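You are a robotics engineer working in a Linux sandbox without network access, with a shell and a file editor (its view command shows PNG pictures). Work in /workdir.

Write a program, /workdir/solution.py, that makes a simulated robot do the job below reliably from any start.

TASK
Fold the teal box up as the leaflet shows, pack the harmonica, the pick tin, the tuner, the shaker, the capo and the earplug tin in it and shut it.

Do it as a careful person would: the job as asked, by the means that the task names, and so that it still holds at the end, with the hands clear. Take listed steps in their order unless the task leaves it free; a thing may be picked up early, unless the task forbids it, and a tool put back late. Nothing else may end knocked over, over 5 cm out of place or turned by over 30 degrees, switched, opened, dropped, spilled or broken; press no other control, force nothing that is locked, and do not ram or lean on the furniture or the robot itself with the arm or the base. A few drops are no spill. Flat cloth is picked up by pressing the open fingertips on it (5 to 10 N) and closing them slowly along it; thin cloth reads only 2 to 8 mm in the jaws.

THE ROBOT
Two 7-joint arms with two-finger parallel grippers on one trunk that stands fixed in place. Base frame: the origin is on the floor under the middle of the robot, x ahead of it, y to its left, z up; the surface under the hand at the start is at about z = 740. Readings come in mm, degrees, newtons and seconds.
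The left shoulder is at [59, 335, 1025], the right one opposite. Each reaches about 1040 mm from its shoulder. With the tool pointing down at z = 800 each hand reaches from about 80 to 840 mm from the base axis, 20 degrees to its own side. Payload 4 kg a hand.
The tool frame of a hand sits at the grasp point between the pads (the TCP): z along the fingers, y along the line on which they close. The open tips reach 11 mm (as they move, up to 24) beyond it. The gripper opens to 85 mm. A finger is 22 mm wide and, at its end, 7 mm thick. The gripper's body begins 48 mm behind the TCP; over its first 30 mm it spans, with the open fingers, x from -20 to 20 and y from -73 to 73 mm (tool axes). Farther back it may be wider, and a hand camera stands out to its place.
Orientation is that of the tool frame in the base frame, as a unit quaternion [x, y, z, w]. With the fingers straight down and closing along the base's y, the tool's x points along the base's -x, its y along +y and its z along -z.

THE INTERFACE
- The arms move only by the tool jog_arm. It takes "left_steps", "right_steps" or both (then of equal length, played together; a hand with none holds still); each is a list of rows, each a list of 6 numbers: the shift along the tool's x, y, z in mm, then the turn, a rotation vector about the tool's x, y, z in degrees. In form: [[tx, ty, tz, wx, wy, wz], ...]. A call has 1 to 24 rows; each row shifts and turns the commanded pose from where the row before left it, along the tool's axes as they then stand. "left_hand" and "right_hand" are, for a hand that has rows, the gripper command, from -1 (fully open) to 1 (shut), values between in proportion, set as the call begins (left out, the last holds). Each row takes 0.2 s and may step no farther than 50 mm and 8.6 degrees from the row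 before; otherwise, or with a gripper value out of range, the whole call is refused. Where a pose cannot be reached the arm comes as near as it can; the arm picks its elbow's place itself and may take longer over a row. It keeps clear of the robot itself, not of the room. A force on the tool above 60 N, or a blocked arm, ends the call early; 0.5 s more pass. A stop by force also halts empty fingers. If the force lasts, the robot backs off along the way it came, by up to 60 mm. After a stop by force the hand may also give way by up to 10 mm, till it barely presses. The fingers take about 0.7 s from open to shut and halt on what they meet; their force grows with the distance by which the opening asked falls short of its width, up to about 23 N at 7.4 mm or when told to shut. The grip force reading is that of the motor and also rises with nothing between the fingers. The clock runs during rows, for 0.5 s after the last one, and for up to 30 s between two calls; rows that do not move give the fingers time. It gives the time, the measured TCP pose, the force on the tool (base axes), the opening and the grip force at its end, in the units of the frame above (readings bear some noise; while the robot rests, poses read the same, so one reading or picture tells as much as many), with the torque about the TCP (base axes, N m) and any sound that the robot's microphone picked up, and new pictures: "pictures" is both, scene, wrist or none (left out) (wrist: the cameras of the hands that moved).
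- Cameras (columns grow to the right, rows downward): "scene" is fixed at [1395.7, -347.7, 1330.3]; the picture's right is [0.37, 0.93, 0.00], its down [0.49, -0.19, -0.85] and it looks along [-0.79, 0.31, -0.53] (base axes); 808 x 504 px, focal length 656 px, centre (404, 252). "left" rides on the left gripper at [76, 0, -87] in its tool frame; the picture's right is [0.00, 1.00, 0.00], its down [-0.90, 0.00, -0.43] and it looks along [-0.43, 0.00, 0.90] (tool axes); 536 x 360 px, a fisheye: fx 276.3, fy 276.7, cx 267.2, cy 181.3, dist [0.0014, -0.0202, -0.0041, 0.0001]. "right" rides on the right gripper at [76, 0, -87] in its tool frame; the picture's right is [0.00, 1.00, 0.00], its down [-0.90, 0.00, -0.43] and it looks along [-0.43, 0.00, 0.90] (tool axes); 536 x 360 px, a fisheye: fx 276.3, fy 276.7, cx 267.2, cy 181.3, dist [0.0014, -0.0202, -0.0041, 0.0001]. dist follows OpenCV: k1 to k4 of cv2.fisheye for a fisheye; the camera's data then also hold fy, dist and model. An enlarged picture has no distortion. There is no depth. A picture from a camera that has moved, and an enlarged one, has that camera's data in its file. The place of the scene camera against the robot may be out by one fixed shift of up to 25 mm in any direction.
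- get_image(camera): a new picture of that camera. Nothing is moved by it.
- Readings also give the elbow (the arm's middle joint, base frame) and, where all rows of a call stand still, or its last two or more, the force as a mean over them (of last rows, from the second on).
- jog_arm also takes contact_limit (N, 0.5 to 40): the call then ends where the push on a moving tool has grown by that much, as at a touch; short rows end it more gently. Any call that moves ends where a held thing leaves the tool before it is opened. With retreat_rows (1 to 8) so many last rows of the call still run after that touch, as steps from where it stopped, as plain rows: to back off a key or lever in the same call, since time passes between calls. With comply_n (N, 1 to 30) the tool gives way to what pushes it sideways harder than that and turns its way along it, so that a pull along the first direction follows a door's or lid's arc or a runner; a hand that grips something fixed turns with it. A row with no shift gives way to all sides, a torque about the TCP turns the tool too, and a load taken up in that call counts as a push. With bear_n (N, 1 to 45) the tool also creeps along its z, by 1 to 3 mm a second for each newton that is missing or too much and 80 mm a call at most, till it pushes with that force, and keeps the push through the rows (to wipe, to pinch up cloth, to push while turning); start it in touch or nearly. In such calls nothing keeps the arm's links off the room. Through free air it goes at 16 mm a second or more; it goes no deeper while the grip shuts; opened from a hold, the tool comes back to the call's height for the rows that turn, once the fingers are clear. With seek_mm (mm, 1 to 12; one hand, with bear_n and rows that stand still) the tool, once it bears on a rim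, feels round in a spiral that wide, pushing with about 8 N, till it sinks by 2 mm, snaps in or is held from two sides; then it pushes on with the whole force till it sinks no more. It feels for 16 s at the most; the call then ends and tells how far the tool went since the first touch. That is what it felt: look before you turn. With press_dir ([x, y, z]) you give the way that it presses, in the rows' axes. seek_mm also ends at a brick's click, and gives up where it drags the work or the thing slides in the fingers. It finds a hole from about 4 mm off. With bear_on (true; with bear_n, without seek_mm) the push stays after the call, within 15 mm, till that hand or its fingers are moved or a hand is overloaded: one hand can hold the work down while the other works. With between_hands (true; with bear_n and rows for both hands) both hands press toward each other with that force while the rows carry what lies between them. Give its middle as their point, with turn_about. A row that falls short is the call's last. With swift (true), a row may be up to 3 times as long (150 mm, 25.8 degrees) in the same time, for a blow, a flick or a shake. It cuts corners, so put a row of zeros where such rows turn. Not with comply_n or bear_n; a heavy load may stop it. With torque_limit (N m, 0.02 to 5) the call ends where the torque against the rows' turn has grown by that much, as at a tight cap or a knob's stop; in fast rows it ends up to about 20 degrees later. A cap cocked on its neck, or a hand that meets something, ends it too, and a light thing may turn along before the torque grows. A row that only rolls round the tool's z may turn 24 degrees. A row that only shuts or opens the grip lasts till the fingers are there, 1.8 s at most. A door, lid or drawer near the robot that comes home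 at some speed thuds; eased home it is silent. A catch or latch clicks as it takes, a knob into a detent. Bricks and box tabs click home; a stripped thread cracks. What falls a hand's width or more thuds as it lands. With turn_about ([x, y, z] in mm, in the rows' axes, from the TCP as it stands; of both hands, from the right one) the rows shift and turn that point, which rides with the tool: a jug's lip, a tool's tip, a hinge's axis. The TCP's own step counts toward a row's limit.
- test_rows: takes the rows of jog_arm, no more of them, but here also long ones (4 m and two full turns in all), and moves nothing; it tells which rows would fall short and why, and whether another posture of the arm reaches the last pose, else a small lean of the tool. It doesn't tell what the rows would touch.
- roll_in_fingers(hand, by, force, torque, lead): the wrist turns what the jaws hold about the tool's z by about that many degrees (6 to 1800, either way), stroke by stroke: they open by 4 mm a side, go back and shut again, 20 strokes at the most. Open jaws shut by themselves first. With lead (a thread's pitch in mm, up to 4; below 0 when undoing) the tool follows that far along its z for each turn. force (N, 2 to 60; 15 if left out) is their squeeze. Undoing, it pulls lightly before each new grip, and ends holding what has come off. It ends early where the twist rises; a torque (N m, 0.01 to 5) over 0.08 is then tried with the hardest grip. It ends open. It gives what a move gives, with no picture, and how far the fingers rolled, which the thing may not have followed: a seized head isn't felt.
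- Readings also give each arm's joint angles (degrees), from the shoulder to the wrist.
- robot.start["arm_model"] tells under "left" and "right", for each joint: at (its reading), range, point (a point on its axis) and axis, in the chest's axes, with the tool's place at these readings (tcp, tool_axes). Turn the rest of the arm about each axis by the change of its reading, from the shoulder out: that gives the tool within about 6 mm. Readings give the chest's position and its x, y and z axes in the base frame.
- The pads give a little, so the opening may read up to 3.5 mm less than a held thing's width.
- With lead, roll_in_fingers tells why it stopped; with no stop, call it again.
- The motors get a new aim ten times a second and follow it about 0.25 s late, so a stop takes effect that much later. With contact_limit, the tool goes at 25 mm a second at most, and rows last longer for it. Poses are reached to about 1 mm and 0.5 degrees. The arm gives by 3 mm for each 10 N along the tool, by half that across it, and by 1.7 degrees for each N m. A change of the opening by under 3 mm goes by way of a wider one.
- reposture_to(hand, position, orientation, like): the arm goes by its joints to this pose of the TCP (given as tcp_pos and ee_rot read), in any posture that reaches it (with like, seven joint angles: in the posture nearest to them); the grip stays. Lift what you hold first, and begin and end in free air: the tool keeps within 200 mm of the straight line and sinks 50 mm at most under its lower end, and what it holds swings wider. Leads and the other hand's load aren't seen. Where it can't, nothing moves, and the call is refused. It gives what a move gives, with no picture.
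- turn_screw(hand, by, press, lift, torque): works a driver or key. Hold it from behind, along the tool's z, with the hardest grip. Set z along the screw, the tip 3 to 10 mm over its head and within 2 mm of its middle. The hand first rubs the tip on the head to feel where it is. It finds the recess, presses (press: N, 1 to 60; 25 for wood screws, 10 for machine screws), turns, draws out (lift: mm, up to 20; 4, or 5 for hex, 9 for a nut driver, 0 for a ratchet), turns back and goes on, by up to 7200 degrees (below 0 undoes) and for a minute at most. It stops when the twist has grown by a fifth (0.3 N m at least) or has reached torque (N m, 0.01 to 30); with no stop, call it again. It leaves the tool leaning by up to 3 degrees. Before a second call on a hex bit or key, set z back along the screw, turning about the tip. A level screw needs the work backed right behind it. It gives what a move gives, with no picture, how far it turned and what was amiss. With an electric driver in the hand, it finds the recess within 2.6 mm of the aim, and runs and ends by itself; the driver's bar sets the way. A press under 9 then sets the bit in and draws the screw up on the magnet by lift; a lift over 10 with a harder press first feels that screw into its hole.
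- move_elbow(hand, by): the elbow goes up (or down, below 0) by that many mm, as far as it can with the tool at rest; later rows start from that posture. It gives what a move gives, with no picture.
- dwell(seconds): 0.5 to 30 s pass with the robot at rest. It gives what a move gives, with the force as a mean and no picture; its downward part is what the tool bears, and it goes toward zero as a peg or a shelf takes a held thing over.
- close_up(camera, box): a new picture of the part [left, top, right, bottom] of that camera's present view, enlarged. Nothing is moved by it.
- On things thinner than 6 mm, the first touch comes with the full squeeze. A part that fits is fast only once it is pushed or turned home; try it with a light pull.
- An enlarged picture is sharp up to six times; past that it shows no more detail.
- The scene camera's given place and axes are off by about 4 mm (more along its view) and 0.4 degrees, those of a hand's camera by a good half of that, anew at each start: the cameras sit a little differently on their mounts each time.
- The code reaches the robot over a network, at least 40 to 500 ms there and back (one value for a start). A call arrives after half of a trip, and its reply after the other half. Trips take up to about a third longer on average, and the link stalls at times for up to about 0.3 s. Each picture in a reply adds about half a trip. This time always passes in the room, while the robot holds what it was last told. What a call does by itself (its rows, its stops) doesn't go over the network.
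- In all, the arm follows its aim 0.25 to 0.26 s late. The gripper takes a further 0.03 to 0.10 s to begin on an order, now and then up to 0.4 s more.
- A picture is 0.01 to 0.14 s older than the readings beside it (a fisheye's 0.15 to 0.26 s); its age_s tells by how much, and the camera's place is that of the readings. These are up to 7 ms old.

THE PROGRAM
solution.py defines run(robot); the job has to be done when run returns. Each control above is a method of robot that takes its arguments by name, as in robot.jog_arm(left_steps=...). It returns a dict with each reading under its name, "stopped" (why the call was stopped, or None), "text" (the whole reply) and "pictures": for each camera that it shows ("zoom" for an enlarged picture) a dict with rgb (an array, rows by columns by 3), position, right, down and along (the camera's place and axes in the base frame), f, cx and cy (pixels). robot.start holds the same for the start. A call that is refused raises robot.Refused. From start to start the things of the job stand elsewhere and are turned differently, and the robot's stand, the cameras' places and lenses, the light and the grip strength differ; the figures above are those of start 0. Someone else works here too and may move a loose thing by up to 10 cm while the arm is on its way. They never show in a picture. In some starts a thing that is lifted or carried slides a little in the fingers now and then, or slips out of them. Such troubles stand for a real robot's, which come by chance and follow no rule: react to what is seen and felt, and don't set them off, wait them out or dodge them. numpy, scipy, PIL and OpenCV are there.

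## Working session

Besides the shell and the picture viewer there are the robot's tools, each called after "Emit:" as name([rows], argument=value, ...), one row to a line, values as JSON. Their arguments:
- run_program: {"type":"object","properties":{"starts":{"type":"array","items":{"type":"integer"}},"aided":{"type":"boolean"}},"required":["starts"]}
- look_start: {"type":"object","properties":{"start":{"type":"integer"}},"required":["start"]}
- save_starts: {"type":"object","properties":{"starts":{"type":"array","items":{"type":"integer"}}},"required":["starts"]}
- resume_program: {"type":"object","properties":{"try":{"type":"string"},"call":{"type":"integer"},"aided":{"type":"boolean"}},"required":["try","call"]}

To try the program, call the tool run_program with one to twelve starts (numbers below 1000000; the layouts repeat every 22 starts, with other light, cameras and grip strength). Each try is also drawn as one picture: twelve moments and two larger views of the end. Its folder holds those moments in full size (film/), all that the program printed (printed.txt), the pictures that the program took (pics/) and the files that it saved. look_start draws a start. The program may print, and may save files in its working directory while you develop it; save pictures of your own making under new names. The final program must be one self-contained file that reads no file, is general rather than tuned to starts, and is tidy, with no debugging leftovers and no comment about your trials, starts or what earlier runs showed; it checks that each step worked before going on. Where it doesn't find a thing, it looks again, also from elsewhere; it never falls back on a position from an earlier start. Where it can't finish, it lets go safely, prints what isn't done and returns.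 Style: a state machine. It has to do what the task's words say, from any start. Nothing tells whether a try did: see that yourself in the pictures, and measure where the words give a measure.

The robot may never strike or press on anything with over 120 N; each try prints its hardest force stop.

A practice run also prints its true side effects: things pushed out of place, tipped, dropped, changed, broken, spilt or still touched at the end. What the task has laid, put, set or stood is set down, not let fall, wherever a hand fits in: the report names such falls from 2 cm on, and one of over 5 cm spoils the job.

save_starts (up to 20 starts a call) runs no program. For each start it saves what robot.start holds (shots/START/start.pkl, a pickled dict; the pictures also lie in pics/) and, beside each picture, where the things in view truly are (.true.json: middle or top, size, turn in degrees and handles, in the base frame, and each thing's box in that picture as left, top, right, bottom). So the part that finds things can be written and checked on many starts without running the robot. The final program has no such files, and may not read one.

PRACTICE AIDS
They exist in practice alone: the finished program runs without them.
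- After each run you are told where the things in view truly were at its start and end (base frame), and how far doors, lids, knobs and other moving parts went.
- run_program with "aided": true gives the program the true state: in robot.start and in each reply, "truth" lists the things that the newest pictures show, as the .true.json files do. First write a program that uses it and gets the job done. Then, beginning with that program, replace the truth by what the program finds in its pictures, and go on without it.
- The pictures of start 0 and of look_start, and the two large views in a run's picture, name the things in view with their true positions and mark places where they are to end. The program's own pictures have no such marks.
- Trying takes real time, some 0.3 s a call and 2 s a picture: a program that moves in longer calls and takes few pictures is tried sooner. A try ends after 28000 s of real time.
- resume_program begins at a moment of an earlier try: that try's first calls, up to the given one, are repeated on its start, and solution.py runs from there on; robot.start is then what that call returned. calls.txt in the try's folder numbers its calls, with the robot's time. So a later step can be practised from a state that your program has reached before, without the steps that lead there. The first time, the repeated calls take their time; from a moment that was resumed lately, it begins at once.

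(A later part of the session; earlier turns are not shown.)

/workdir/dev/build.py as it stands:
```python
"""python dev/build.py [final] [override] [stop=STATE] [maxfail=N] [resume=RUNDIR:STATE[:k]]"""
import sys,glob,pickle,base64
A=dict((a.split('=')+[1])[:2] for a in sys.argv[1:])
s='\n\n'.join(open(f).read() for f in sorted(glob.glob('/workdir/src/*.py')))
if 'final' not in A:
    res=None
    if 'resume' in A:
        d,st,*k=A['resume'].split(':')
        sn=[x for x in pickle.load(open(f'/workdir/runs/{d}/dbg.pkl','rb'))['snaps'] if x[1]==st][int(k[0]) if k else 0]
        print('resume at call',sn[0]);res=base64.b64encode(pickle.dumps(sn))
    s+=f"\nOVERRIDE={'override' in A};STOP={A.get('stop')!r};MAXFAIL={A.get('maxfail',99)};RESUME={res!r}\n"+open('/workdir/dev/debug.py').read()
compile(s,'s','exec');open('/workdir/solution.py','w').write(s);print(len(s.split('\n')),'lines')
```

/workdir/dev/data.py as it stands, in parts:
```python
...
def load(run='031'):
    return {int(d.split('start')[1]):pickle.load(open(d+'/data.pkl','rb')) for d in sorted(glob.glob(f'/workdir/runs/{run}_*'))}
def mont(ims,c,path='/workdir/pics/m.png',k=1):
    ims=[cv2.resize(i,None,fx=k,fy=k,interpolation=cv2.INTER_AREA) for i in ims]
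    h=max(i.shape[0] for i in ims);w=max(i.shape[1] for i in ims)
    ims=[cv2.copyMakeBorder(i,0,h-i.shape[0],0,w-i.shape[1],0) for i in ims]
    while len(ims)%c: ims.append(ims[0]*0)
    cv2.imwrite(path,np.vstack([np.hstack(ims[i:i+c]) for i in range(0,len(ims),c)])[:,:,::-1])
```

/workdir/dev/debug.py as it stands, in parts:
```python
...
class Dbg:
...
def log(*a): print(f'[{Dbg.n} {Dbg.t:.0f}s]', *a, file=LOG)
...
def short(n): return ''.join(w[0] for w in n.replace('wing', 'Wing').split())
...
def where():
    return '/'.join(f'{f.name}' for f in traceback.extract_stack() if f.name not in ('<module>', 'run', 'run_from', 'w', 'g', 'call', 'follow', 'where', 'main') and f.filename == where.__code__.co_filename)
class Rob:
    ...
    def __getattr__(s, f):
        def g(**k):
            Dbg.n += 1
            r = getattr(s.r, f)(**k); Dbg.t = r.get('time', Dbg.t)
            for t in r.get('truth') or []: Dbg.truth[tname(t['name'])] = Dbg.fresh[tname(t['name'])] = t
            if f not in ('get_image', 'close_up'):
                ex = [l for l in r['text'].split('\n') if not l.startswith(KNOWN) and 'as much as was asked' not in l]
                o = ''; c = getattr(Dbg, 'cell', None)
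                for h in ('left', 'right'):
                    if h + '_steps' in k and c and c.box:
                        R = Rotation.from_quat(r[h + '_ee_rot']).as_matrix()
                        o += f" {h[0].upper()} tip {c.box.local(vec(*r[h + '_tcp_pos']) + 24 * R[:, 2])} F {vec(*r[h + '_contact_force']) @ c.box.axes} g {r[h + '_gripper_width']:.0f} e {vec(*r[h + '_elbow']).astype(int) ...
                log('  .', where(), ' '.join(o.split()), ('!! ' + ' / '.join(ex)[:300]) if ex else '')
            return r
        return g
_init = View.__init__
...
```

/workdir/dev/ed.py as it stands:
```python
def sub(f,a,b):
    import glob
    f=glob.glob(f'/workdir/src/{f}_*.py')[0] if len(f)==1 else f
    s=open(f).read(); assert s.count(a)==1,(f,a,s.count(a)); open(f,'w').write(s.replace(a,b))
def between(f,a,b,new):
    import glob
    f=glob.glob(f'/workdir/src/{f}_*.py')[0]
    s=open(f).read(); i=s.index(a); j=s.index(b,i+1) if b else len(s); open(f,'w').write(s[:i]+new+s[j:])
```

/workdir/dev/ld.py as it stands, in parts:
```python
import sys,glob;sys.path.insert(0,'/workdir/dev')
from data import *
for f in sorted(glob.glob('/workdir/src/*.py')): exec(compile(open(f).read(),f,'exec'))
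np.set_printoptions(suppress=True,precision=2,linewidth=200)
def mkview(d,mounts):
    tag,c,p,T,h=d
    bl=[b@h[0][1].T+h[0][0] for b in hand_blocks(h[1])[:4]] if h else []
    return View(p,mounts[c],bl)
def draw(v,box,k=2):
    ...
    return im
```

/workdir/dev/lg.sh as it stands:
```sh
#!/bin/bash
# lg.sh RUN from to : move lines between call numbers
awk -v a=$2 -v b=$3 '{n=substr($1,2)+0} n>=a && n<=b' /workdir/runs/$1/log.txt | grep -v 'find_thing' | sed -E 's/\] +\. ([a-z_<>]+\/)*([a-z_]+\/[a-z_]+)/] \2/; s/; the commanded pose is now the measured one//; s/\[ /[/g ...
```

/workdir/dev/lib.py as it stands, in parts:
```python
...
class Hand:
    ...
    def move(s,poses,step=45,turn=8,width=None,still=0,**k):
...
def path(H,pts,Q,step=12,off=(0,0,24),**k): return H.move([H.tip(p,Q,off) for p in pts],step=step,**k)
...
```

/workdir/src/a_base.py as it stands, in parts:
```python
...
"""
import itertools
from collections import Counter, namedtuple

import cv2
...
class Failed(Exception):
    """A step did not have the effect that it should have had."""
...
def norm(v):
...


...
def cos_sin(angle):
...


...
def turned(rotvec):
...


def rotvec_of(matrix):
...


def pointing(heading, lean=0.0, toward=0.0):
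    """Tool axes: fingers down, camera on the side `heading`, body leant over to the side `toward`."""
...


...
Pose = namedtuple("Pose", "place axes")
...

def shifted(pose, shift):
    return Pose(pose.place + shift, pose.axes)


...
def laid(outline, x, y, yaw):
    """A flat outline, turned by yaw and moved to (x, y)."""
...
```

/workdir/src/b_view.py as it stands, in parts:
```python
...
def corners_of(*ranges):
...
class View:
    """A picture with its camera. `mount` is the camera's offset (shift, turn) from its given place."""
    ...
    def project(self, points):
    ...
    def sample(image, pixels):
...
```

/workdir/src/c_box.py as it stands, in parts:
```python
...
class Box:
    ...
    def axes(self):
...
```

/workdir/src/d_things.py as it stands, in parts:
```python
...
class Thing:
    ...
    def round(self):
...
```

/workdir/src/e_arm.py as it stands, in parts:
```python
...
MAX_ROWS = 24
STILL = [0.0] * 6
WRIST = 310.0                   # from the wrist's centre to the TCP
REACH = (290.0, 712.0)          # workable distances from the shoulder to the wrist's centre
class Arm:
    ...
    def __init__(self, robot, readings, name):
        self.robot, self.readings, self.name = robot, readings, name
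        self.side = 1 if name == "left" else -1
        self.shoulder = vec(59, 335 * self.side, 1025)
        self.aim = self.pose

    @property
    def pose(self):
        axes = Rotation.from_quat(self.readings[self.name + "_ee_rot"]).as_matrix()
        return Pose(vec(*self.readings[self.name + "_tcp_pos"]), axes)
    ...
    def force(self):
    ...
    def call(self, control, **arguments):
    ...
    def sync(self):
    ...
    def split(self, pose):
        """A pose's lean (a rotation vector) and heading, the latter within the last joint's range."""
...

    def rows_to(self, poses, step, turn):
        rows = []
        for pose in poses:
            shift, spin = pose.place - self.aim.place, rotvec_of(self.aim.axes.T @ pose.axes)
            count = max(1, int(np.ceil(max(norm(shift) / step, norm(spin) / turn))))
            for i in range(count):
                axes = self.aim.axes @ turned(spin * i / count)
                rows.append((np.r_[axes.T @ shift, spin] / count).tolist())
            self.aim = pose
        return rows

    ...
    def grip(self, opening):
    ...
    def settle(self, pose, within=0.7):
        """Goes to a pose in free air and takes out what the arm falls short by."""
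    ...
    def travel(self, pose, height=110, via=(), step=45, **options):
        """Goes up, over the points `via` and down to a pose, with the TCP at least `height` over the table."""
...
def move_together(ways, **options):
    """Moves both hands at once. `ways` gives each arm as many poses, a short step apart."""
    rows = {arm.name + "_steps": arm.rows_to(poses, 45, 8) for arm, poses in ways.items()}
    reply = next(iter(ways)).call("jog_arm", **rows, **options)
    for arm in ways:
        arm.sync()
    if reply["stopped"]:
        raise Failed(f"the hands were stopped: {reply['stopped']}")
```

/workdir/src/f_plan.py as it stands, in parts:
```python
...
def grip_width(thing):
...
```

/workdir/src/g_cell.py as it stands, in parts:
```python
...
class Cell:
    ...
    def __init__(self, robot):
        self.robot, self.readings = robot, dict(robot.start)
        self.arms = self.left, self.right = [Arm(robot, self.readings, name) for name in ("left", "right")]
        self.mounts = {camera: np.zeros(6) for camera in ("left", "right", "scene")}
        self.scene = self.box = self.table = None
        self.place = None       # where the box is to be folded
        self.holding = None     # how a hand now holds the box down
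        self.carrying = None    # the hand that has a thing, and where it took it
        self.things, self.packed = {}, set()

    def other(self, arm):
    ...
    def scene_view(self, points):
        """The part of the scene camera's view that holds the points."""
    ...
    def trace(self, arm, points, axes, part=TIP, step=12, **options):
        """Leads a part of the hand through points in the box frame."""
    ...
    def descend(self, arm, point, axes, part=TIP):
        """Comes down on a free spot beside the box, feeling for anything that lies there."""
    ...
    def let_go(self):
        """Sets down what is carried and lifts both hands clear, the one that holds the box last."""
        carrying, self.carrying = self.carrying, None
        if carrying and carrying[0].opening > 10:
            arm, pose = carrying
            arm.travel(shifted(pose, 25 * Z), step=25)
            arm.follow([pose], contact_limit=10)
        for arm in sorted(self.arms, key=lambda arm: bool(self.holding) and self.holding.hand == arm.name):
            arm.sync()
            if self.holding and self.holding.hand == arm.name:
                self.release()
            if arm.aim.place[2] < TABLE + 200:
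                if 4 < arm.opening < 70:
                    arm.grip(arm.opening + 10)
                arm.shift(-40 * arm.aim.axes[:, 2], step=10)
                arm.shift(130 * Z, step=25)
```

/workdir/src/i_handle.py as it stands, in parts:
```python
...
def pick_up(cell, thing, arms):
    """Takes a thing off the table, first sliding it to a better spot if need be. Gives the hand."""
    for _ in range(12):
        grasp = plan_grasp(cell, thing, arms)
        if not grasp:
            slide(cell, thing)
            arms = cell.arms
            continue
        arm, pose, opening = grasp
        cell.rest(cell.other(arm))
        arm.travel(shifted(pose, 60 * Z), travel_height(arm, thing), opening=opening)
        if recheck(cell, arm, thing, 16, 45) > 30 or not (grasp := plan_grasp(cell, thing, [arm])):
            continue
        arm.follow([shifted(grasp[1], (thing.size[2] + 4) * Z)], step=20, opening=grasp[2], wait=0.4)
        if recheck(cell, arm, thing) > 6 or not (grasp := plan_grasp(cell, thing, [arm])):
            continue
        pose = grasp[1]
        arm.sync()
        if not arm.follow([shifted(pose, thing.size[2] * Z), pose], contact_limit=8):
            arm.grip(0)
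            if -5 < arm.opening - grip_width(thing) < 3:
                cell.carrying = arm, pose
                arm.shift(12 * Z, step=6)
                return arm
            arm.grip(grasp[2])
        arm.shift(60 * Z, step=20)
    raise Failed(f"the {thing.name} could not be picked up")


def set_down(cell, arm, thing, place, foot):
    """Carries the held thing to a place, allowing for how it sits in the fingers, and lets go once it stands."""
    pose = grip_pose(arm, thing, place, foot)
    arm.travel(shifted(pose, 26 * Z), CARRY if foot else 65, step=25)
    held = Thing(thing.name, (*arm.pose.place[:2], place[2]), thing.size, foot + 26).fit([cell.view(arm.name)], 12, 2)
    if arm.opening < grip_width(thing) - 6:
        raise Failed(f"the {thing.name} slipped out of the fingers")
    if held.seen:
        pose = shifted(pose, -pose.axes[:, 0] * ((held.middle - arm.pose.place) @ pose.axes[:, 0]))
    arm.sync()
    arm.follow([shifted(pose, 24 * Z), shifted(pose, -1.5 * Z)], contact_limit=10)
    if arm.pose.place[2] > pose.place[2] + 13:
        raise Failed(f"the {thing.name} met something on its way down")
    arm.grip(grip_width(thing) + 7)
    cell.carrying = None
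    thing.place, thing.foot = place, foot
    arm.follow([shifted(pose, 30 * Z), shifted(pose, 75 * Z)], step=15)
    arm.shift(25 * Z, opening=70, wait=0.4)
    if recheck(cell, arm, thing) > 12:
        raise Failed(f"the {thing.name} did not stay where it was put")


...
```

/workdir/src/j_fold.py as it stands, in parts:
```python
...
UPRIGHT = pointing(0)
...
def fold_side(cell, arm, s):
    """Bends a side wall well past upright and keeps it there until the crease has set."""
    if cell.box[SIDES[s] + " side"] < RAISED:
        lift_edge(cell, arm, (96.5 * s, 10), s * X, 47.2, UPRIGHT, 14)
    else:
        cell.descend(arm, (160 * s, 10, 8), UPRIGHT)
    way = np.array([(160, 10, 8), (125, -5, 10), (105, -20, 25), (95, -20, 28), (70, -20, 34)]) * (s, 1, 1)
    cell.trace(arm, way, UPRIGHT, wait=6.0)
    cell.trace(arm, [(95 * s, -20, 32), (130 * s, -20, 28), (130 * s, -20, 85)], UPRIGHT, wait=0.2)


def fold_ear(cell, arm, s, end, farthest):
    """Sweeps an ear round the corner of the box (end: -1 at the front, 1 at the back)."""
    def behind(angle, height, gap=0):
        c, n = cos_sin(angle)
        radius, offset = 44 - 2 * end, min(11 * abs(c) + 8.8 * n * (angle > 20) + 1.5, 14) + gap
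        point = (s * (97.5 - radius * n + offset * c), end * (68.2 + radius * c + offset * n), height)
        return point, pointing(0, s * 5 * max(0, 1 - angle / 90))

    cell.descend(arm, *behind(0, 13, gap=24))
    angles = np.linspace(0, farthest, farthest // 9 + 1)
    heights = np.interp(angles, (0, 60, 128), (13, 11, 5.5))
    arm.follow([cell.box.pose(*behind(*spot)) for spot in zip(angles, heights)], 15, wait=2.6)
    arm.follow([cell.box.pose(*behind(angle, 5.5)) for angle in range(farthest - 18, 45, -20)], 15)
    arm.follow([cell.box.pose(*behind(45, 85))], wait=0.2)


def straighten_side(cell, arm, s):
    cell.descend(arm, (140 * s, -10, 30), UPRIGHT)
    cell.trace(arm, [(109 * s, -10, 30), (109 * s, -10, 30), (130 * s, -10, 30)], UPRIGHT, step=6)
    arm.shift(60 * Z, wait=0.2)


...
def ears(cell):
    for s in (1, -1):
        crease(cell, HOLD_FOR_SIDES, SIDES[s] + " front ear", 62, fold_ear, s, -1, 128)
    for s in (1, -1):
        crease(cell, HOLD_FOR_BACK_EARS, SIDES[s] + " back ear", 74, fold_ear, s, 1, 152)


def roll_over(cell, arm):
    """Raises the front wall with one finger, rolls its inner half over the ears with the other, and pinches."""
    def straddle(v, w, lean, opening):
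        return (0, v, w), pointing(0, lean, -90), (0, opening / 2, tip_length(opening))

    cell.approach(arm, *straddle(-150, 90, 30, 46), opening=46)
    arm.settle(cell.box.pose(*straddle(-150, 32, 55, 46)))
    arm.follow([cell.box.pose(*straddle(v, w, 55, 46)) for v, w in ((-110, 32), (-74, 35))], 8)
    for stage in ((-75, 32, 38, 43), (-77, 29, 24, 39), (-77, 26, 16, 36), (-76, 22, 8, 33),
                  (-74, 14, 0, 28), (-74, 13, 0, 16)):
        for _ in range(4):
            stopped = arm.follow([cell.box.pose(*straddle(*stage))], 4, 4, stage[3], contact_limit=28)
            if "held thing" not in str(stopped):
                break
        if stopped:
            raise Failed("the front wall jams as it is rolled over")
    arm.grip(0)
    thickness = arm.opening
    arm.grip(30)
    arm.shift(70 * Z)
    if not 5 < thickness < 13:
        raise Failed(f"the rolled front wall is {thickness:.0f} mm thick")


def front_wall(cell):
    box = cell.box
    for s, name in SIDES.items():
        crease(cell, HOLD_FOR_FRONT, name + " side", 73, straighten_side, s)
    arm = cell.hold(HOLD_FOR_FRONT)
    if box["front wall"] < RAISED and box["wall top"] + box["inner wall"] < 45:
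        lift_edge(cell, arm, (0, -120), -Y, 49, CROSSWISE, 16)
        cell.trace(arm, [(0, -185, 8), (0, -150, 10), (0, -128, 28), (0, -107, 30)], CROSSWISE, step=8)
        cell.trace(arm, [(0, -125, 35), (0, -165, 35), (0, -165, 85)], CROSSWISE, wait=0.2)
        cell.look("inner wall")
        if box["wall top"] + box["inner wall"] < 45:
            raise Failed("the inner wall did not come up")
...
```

```bash
cd /workdir; cat >> dev/ld.py <<'E'
class Run:
    def __init__(s,d):
        s.name=d.split('/')[-1];s.__dict__.update(pickle.load(open(d+'/dbg.pkl','rb')));s.c={}
    def view(s,i):
        if i not in s.c:
            v=s.views[i];s.c[i]=View(dict(v['pic'],rgb=cv2.imdecode(v['jpg'],1)),s.mounts[v['cam']],v['blocks'])
            if len(s.c)>12: s.c.pop(next(iter(s.c)))
        return s.c[i]
def runs(*pats): return [Run(d) for p in pats for d in sorted(glob.glob(f'/workdir/runs/{p}*')) if glob.glob(d+'/dbg.pkl')]
E
python - <<'E'
import sys; sys.path.insert(0,'/workdir/dev')
from ed import *
sub('a','import itertools\n','import itertools\nimport re\n')
between('e','    def rows_to','    def shift','''    def divide(self, poses, step, turn):
        """The way through the poses, in steps of one row each."""
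        way = []
        for start, end in zip([self.aim, *poses], poses):
            shift, spin = end.place - start.place, rotvec_of(start.axes.T @ end.axes)
            count = max(1, int(np.ceil(max(norm(shift) / step, norm(spin) / turn))))
            way += [Pose(start.place + k * shift, start.axes @ turned(k * spin)) for k in np.arange(1, count + 1) / count]
        return way

    def rows_for(self, way):
        rows = [np.r_[(end.place - start.place) @ start.axes, rotvec_of(start.axes.T @ end.axes)].tolist()
                for start, end in zip([self.aim, *way], way)]
        self.aim = way[-1]
        return {self.name + "_steps": rows}

    def follow(self, poses, step=45, turn=8, opening=None, wait=0.0, **options):
        """Goes through the poses and waits there. Tells whether a contact limit ended the move.

        Card that slides between the fingers is reported as a lost load; that does not end the move.
        """
        way = self.divide(poses, step, turn) + [[self.aim, *poses][-1]] * round(wait / 0.2)
        if opening is not None:
            options[self.name + "_hand"] = float(np.clip(1 - opening / 42.5, -1, 1))
        slips = 0
        while way and slips < 12:
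            stopped = self.call("jog_arm", **self.rows_for(way[:MAX_ROWS]), **options)["stopped"]
            if not stopped:
                way = way[MAX_ROWS:]
                continue
            self.sync()
            row = re.search(r"row (\\d+).*held thing", stopped)
            if row and not self.taken_at:
                way, slips = way[min(int(row[1]), len(way)) - 1:], slips + 1
            elif "contact_limit" in options and not row:
                return True
            else:
                raise Failed(f"the {self.name} hand {stopped}")
        return False

''')
sub('e','STILL = [0.0] * 6\n','')
sub('e','''        self.aim = self.pose

    @property
    def pose''','''        self.aim = self.pose
        self.taken_at = None    # the pose in which it took the thing that it holds

    @property
    def pose''')
sub('e','''    rows = {arm.name + "_steps": arm.rows_to(poses, 45, 8) for arm, poses in ways.items()}
    reply = next(iter(ways)).call("jog_arm", **rows, **options)''','''    one, other = ways
    reply = one.call("jog_arm", **one.rows_for(ways[one]), **other.rows_for(ways[other]), **options)''')
sub('e','''f"the hands were stopped: {reply['stopped']}"''','''f"the hands {reply['stopped']}"''')
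sub('g','''        self.carrying = None    # the hand that has a thing, and where it took it
''','')
between('g','        carrying, self.carrying','            if self.holding and self.holding.hand','''        for arm in sorted(self.arms, key=lambda arm: bool(self.holding) and self.holding.hand == arm.name):
            pose, arm.taken_at = arm.taken_at, None
            if pose and arm.opening > 10:
                arm.travel(shifted(pose, 25 * Z), step=25)
                arm.follow([pose], contact_limit=10)
            arm.sync()
''')
sub('i','cell.carrying = arm, pose','arm.taken_at = pose')
sub('i','''    arm.grip(grip_width(thing) + 7)
    cell.carrying = None''','''    arm.taken_at = None
    arm.grip(grip_width(thing) + 7)''')
sub('j','''    way = np.array([(160, 10, 8), (125, -5, 10), (105, -20, 25), (95, -20, 28), (70, -20, 34)]) * (s, 1, 1)
    cell.trace(arm, way, UPRIGHT, wait=6.0)
    cell.trace(arm, [(95 * s, -20, 32), (130 * s, -20, 28), (130 * s, -20, 85)], UPRIGHT, wait=0.2)''','''    way_in = np.array([(160, 10, 8), (125, -5, 10), (105, -20, 25), (95, -20, 28), (70, -20, 34), (62, -20, 25.5)])
    way_out = np.array([(70, -20, 36), (95, -20, 34), (125, -20, 34), (130, -20, 85)])
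    cell.trace(arm, way_in * (s, 1, 1), UPRIGHT)
    arm.settle(arm.aim)
    arm.follow([], wait=4.0)
    cell.trace(arm, way_out * (s, 1, 1), UPRIGHT, wait=0.2)''')
between('j','def fold_ear','def straighten_side','''def fold_ear(cell, arm, s, end):
    """Sweeps an ear round the corner of the box (end: -1 at the front, 1 at the back) until its crease has set."""
    def behind(angle, height, gap=0):
        c, n = cos_sin(angle)
        radius, offset = 44 - 2 * end, min(11 * abs(c) + 8.8 * n * (angle > 20) + 1.5, 14) + gap
        point = (s * (97.5 - radius * n + offset * c), end * (68.2 + radius * c + offset * n), height)
        return point, pointing(0, 0 if gap else s * 4 * max(0, 1 - angle / 90))

    cell.descend(arm, *behind(0, 13, gap=24))
    angles = np.linspace(0, 156, 15)
    heights = np.interp(angles, (0, 60, 128), (13, 11, 8))
    arm.follow([cell.box.pose(*behind(*spot)) for spot in zip(angles, heights)], 15, wait=3.2)
    way_back = [(140, 12), (120, 20), (100, 30), (80, 40), (65, 50), (60, 90)]
    arm.follow([cell.box.pose(*behind(*spot)) for spot in way_back], 20, wait=0.2)


''')
sub('j','" front ear", 62, fold_ear, s, -1, 128)','" front ear", 78, fold_ear, s, -1)')
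s=open('/workdir/src/j_fold.py').read().replace('fold_ear, s, 1, 152)','fold_ear, s, 1)');open('/workdir/src/j_fold.py','w').write(s)
sub('j','''        for _ in range(4):
            stopped = arm.follow([cell.box.pose(*straddle(*stage))], 4, 4, stage[3], contact_limit=28)
            if "held thing" not in str(stopped):
                break
        if stopped:
''','''        if arm.follow([cell.box.pose(*straddle(*stage))], 4, 4, stage[3], contact_limit=28) or arm.force[2] > 38:
''')
sub('j','name + " side", 73, straighten_side','name + " side", 82, straighten_side')
sub('j','[(109 * s, -10, 30), (109 * s, -10, 30)','[(107 * s, -10, 30), (107 * s, -10, 30)')
# debug: truth probes while moving in chosen functions
sub('/workdir/dev/debug.py',"            return r\n        return g","""                if PROBE and any(p in where() for p in PROBE.split(',')) and f == 'jog_arm':
                    Dbg.fresh = {}; c.scene_view(c.box.point(corners_of((-120, 120), (-150, 30) if 'front' in where() else (-90, 140), (0, 90))))
                    log('    probe', f'v{len(Dbg.views) - 1}', ' '.join(f"{short(k)}={t['now']:.0f}" for k, t in sorted(Dbg.fresh.items()) if abs(t.get('now', 0)) > 2))
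            return r
        return g""")
sub('/workdir/dev/build.py',"STOP=","PROBE={A.get('probe')!r};STOP=")
E
python dev/build.py override maxfail=0 resume=032_start19:sides probe=roll_over,fold_side/settle
cd dev; python - <<'E'
from ld import *
D=load();M=pickle.load(open('/workdir/dev/mounts.pkl','rb'));ims=[]
for s,ds in D.items():
    T=ds[0][3];h=T['harmonica']
    for d in [d for d in ds if d[0]=='near' or d[:2]==('start','scene') or d[0]=='hover harmonica'][:4]:
        h=d[3]['harmonica'];v=mkview(d,M[s][0]);g=np.stack(np.meshgrid(np.arange(-75,75),np.arange(-40,40)),-1).reshape(-1,2)
        P=np.c_[laid(g,*h['centre'][:2],h['yaw']),np.full(len(g),755)].reshape(80,150,3)
        ims.append(v.sample(v.picture['rgb'],v.project(P)))
mont(ims,8)
E
```

```text
resume at call 64
1636 lines
```

View /workdir/pics/m.png

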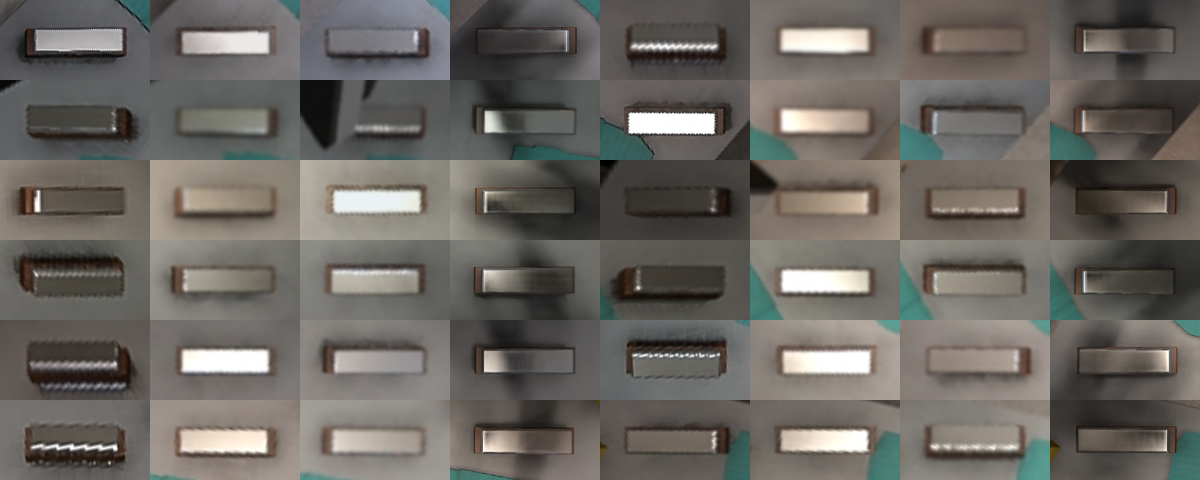

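Emit:
resume_program(try="032_start19", call=64, aided=true)

```text
start 19: the program ran to its end; ended at 376 s after 177 calls; force stops 0; side effects: none; picture: runs/033_start19/film.png
truly, at the start (base frame, mm): teal box middle [569.0, -30.0, 741.0], turned -14.0 degrees; harmonica middle [315.0, -121.0, 750.0], turned -10.0 degrees; teal box inside top [569.0, -28.0, 743.0], turned -14.0 degrees; pick tin middle [335.0, 191.0, 748.0], turned 82.0 degrees; tuner middle [329.0, 73.0, 751.0], turned -8.0 degrees; shaker middle [753.0, -117.0, 750.0], turned 168.0 degrees; capo middle [846.0, -171.0, 749.0], turned -92.0 degrees; earplug tin middle [778.0, -187.0, 749.0], turned 123.0 degrees; teal box left lid wing middle [507.0, 179.0, 741.0], turned to 0.0 degrees (shut 90.0, open 0.0); leaflet middle [565.0, 384.0, 873.0], turned 0.0 degrees; teal box inner wall middle [533.0, -174.0, 741.0], turned to 0.0 degrees (shut 90.0, open 0.0); teal box wall top middle [540.0, -148.0, 741.0], turned to -0.0 degrees (shut 90.0, open 0.0); teal box left back ear middle [475.0, 91.0, 741.0], turned to 0.0 degrees (shut 90.0, open 0.0); teal box lid middle [613.0, 150.0, 741.0], turned to -0.0 degrees (shut 90.0, open 0.0); teal box front wall middle [546.0, -122.0, 741.0], turned to -0.0 degrees (shut 90.0, open 0.0); teal box lid flap middle [634.0, 233.0, 741.0], turned to 0.0 degrees (shut 90.0, open 0.0)
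truly, at the end (base frame, mm): teal box middle [530.0, -65.0, 741.0], turned -11.0 degrees; harmonica middle [315.0, -119.0, 750.0], turned 120.0 degrees; teal box inside top [531.0, -64.0, 743.0], turned -11.0 degrees; pick tin middle [335.0, 191.0, 748.0], turned 82.0 degrees; tuner middle [329.0, 73.0, 751.0], turned -8.0 degrees; shaker middle [753.0, -117.0, 750.0], turned 168.0 degrees; capo middle [846.0, -171.0, 749.0], turned -92.0 degrees; earplug tin middle [778.0, -187.0, 749.0], turned 123.0 degrees; teal box inner wall middle [514.0, -147.0, 800.0], turned to 35.9 degrees (shut 90.0, open 0.0); teal box right back ear middle [612.0, -11.0, 765.0], turned to 88.4 degrees (shut 90.0, open 0.0); teal box left back ear middle [474.0, 15.0, 766.0], turned to 89.1 degrees (shut 90.0, open 0.0); teal box wall top middle [511.0, -165.0, 781.0], turned to 51.4 degrees (shut 90.0, open 0.0); teal box right side middle [625.0, -84.0, 765.0], turned to 89.9 degrees (shut 90.0, open 0.0); teal box left side middle [434.0, -47.0, 765.0], turned to 87.5 degrees (shut 90.0, open 0.0); teal box back wall middle [548.0, 28.0, 742.0], turned to 0.0 degrees (shut 90.0, open 0.0); teal box right front ear middle [583.0, -146.0, 765.0], turned to 89.0 degrees (shut 90.0, open 0.0)
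truly, parts that move: teal box left lid wing turns from 90 (shut) to 0 (open) degrees: 0 at the start, 0 to 0.2 on the way, 0.2 at the end; teal box inner wall turns from 90 (shut) to 0 (open) degrees: 0 at the start, 0 to 70.5 on the way, 35.9 at the end; teal box wall top turns from 90 (shut) to 0 (open) degrees: -0 at the start, -0 to 96.3 on the way, 51.4 at the end; teal box left back ear turns from 90 (shut) to 0 (open) degrees: 0 at the start, -37.7 to 155.7 on the way, 89.1 at the end; teal box lid turns from 90 (shut) to 0 (open) degrees: -0 at the start, -0.7 to -0 on the way, -0 at the end; teal box front wall turns from 90 (shut) to 0 (open) degrees: -0 at the start, -0.1 to 89 on the way, 50.2 at the end; teal box lid flap turns from 90 (shut) to 0 (open) degrees: 0 at the start, 0 to 0.2 on the way, 0.2 at the end; teal box back wall turns from 90 (shut) to 0 (open) degrees: -0 at the start, -0 to 0.6 on the way, 0 at the end
Trying to roll the front wall over the ears: the rolled front wall is 21 mm thick.
```

```bash
cd /workdir; d=$(ls runs | tail -1); dev/lg.sh $d 0 999 | grep -E 'LOOK|probe|roll_over|fold_side/settle|FAILED|STATE|!!' | sed 's/LOOK look.track//; s/True q 0.00 0..s//' | cut -c1-190 | head -90
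```

```text
[1 0s] STATE sides [535. -75.   0.]
[8 127s] LOOK sides/crease/hold/look/track v1 []  x=535 y=-72 yaw=-2
[20 149s] fold_side/settle R tip [-67.6 -20.4 26.4] F [-9.5 -0.5 5.6] g 0 
[21 149s]     probe v4 nbe=-22 nfe=-22 ns=144
[22 151s] fold_side/settle R tip [-65. -20.2 25.3] F [-12.6 -1. 6.9] g 0 
[23 151s]     probe v5 nbe=-32 nfe=-32 ns=148
[24 152s] fold_side/settle R tip [-54.5 -19. 26.9] F [-2.4 0.1 5.9] g 0 
[25 152s]     probe v6 nbe=-37 nfe=-38 ns=148
[30 160s] LOOK sides/crease/look/track v7 ['ns']  ns=0(87) nfe=0(-18) nbe=0(-18) x=541 y=-72
[43 186s] fold_side/settle R tip [68.7 -22.6 29. ] F [7.4 0.8 3.2] g 0 
[44 186s]     probe v10 fbe=-14 ffe=-14 fs=142 nbe=-18 ns=87
[45 187s] fold_side/settle R tip [65.4 -21.9 27.7] F [11. -2.2 6.1] g 0 
[46 187s]     probe v11 fbe=-24 ffe=-24 fs=146 nbe=-18 ns=87
[47 188s] fold_side/settle R tip [62.4 -21. 26.2] F [9.7 -4.2 7.3] g 0 
[48 188s]     probe v12 fbe=-36 ffe=-36 fs=149 nbe=-18 ns=87
[53 197s] LOOK sides/crease/look/track v13 ['fs']  ns=86 nfe=-18 nbe=-18 fs=0(90) ffe=0(-27) fbe=0(-27) x=536 y=-72
[53 197s] STATE ears [535. -75.   0.]
[61 211s] LOOK ears/crease/look/track v16 ['ffe']  ns=86 nfe=-18 nbe=-18 fs=85 ffe=-27(89) fbe=-27 x=536 y=-72
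[69 225s] LOOK ears/crease/look/track v19 ['nfe']  ns=82(86) nfe=-18(54) nbe=-18 fs=89(84) ffe=91 fbe=-27 x=535(533) y=-61(-58) yaw=-9(-11)
[77 240s] LOOK ears/crease/look/track v22 ['nfe']  ns=83 nfe=64(90) nbe=-17 fs=85 ffe=90 fbe=-27 x=532 y=-61 yaw=-11
[86 250s] LOOK ears/crease/hold/look/track v25 []  ns=81 nfe=94(90) nbe=-17 fs=86(84) ffe=89 fbe=-27 x=529 y=-67 yaw=-11
[94 265s] LOOK ears/crease/look/track v28 ['fbe']  ns=81 nfe=90 nbe=-17 fs=85 ffe=89 fbe=-27(88) x=529 y=-67 yaw=-11
[102 279s] LOOK ears/crease/look/track v31 ['nbe']  ns=82 nfe=90 nbe=-17(89) fs=85 ffe=89 fbe=88 x=529 y=-67 yaw=-11
[102 279s] STATE front wall [535. -75.   0.]
[111 292s] LOOK front_wall/hold/look/track v34 []  ns=82 nfe=91 nbe=90 fs=85 ffe=90 fbe=88 x=529 y=-68 yaw=-11
[128 320s] LOOK front_wall/look/track v37 ['iw']  fw=0(10) wt=0(37) iw=-0(26) ns=82 nfe=90 nbe=91(89) fs=85 ffe=90 fbe=88 x=531 y=-62 yaw=-11
[142 339s] LOOK front_wall/look/track v40 ['fw']  fw=28(34) wt=39(37) iw=27 ns=82 nfe=90 nbe=91(89) fs=85 ffe=90 fbe=88 x=530 y=-62 yaw=-11
[144 343s]     probe v43 fbe=88 fs=84 fw=34 iw=26 nbe=89 ns=82 wt=37
[145 345s] roll_over/settle R tip [-1.1 -134.2 49.5] F [0. 0.3 0.4] g 46 
[146 345s]     probe v44 fbe=88 fs=84 fw=34 iw=26 nbe=89 ns=82 wt=37
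[147 347s] roll_over/settle R tip [0.6 -134.6 48.1] F [-0.8 -0.1 -1. ] g 46 
[148 347s]     probe v45 fbe=88 fs=84 fw=34 iw=26 nbe=89 ns=82 wt=37
[149 348s] roll_over/settle R tip [0.2 -133.6 49.6] F [0.6 0.1 -0.1] g 46 
[150 348s]     probe v46 fbe=88 fs=84 fw=34 iw=26 nbe=89 ns=82 wt=37
[151 351s] front_wall/roll_over R tip [0.3 -59.9 51.6] F [-0.2 -4.8 3.2] g 47 
[152 351s]     probe v47 fbe=88 ffe=89 fw=84 iw=27 nbe=89 nfe=90 wt=37
[153 353s] front_wall/roll_over R tip [-0.4 -56.7 43.2] F [0.1 -0.2 1.8] g 43 
[154 353s]     probe v48 fbe=88 ffe=89 fw=86 iw=33 nbe=89 nfe=91 wt=52
[155 354s] front_wall/roll_over R tip [-0.2 -58.9 35.8] F [-0.1 -0.7 3.7] g 40 
[156 354s]     probe v49 fbe=88 ffe=91 fw=87 iw=44 nbe=89 nfe=91 wt=63
[157 356s] front_wall/roll_over R tip [0.1 -58.7 29.8] F [-1.7 0.2 3.2] g 37 
[158 356s]     probe v50 fbe=88 ffe=91 fw=88 iw=48 nbe=89 nfe=91 wt=74
[159 358s] front_wall/roll_over R tip [0.6 -58.9 24.4] F [-1. -0.2 3.3] g 33 
[160 358s]     probe v51 fbe=88 ffe=89 fw=87 iw=50 nbe=89 nfe=89 wt=84
[161 359s] front_wall/roll_over R tip [1.2 -59.5 15. ] F [-0.4 -1.1 3.7] g 29 
[162 359s]     probe v52 fbe=88 ffe=90 fw=89 iw=52 nbe=89 nfe=90 wt=96
[163 361s] front_wall/roll_over R tip [1.2 -63.3 14.6] F [-0.1 3.1 2.4] g 22 
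[164 361s]     probe v53 fbe=88 ffe=90 fw=89 iw=65 nbe=89 nfe=90 wt=95
[165 362s] roll_over/grip R tip [1.2 -63.7 14.7] F [0.9 1.6 6. ] g 21 
[166 362s]     probe v54 fbe=88 ffe=90 fw=89 iw=70 nbe=89 nfe=90 wt=91
[167 364s] roll_over/grip R tip [1.1 -62.8 15.7] F [-1.9 1.9 2.4] g 30 
[168 364s]     probe v55 fbe=88 ffe=90 fw=88 iw=63 nbe=89 nfe=90 wt=88
[169 365s] roll_over/shift R tip [0.1 -67.4 81.8] F [-0.8 -0.7 -0.5] g 30 
[170 365s]     probe v56 fbe=88 fs=90 fw=50 iw=36 nbe=89 ns=88 wt=52
[170 365s] FAILED front wall the rolled front wall is 21 mm thick
[177 376s] STATE clear again [535. -75.   0.]
```

```bash
cd /workdir && wc -l src/*.py dev/*.py && ls runs | tail -20
```

```text
   104 src/a_base.py
    98 src/b_view.py
   219 src/c_box.py
   160 src/d_things.py
   148 src/e_arm.py
    81 src/f_plan.py
   111 src/g_cell.py
    68 src/h_find.py
   202 src/i_handle.py
   194 src/j_fold.py
    86 src/k_shut.py
    51 src/l_machine.py
    12 dev/build.py
    15 dev/cam.py
    43 dev/collect.py
     9 dev/data.py
    89 dev/debug.py
    31 dev/e1.py
    12 dev/e10.py
    32 dev/e11.py
    24 dev/e12.py
    18 dev/e13.py
    34 dev/e14.py
    25 dev/e15.py
    12 dev/e16.py
    30 dev/e17.py
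    31 dev/e18.py
    47 dev/e19.py
    28 dev/e2.py
    36 dev/e20.py
    17 dev/e3.py
    20 dev/e4.py
     9 dev/e5.py
    11 dev/e6.py
    16 dev/e7.py
    18 dev/e8.py
    31 dev/e9.py
     8 dev/ed.py
    19 dev/geo.py
    24 dev/lay.py
    23 dev/ld.py
   207 dev/lib.py
    14 dev/mont.py
    34 dev/pack.py
    34 dev/pack2.py
    10 dev/summ.py
    21 dev/t1.py
    19 dev/t2.py
    39 dev/t3.py
  2624 total
028_start19
029_start19
030_start19
031_start22
031_start23
031_start27
031_start30
031_start31
031_start33
031_start35
031_start37
031_start38
031_start39
031_start40
031_start43
032_start0
032_start12
032_start16
032_start19
033_start19
```

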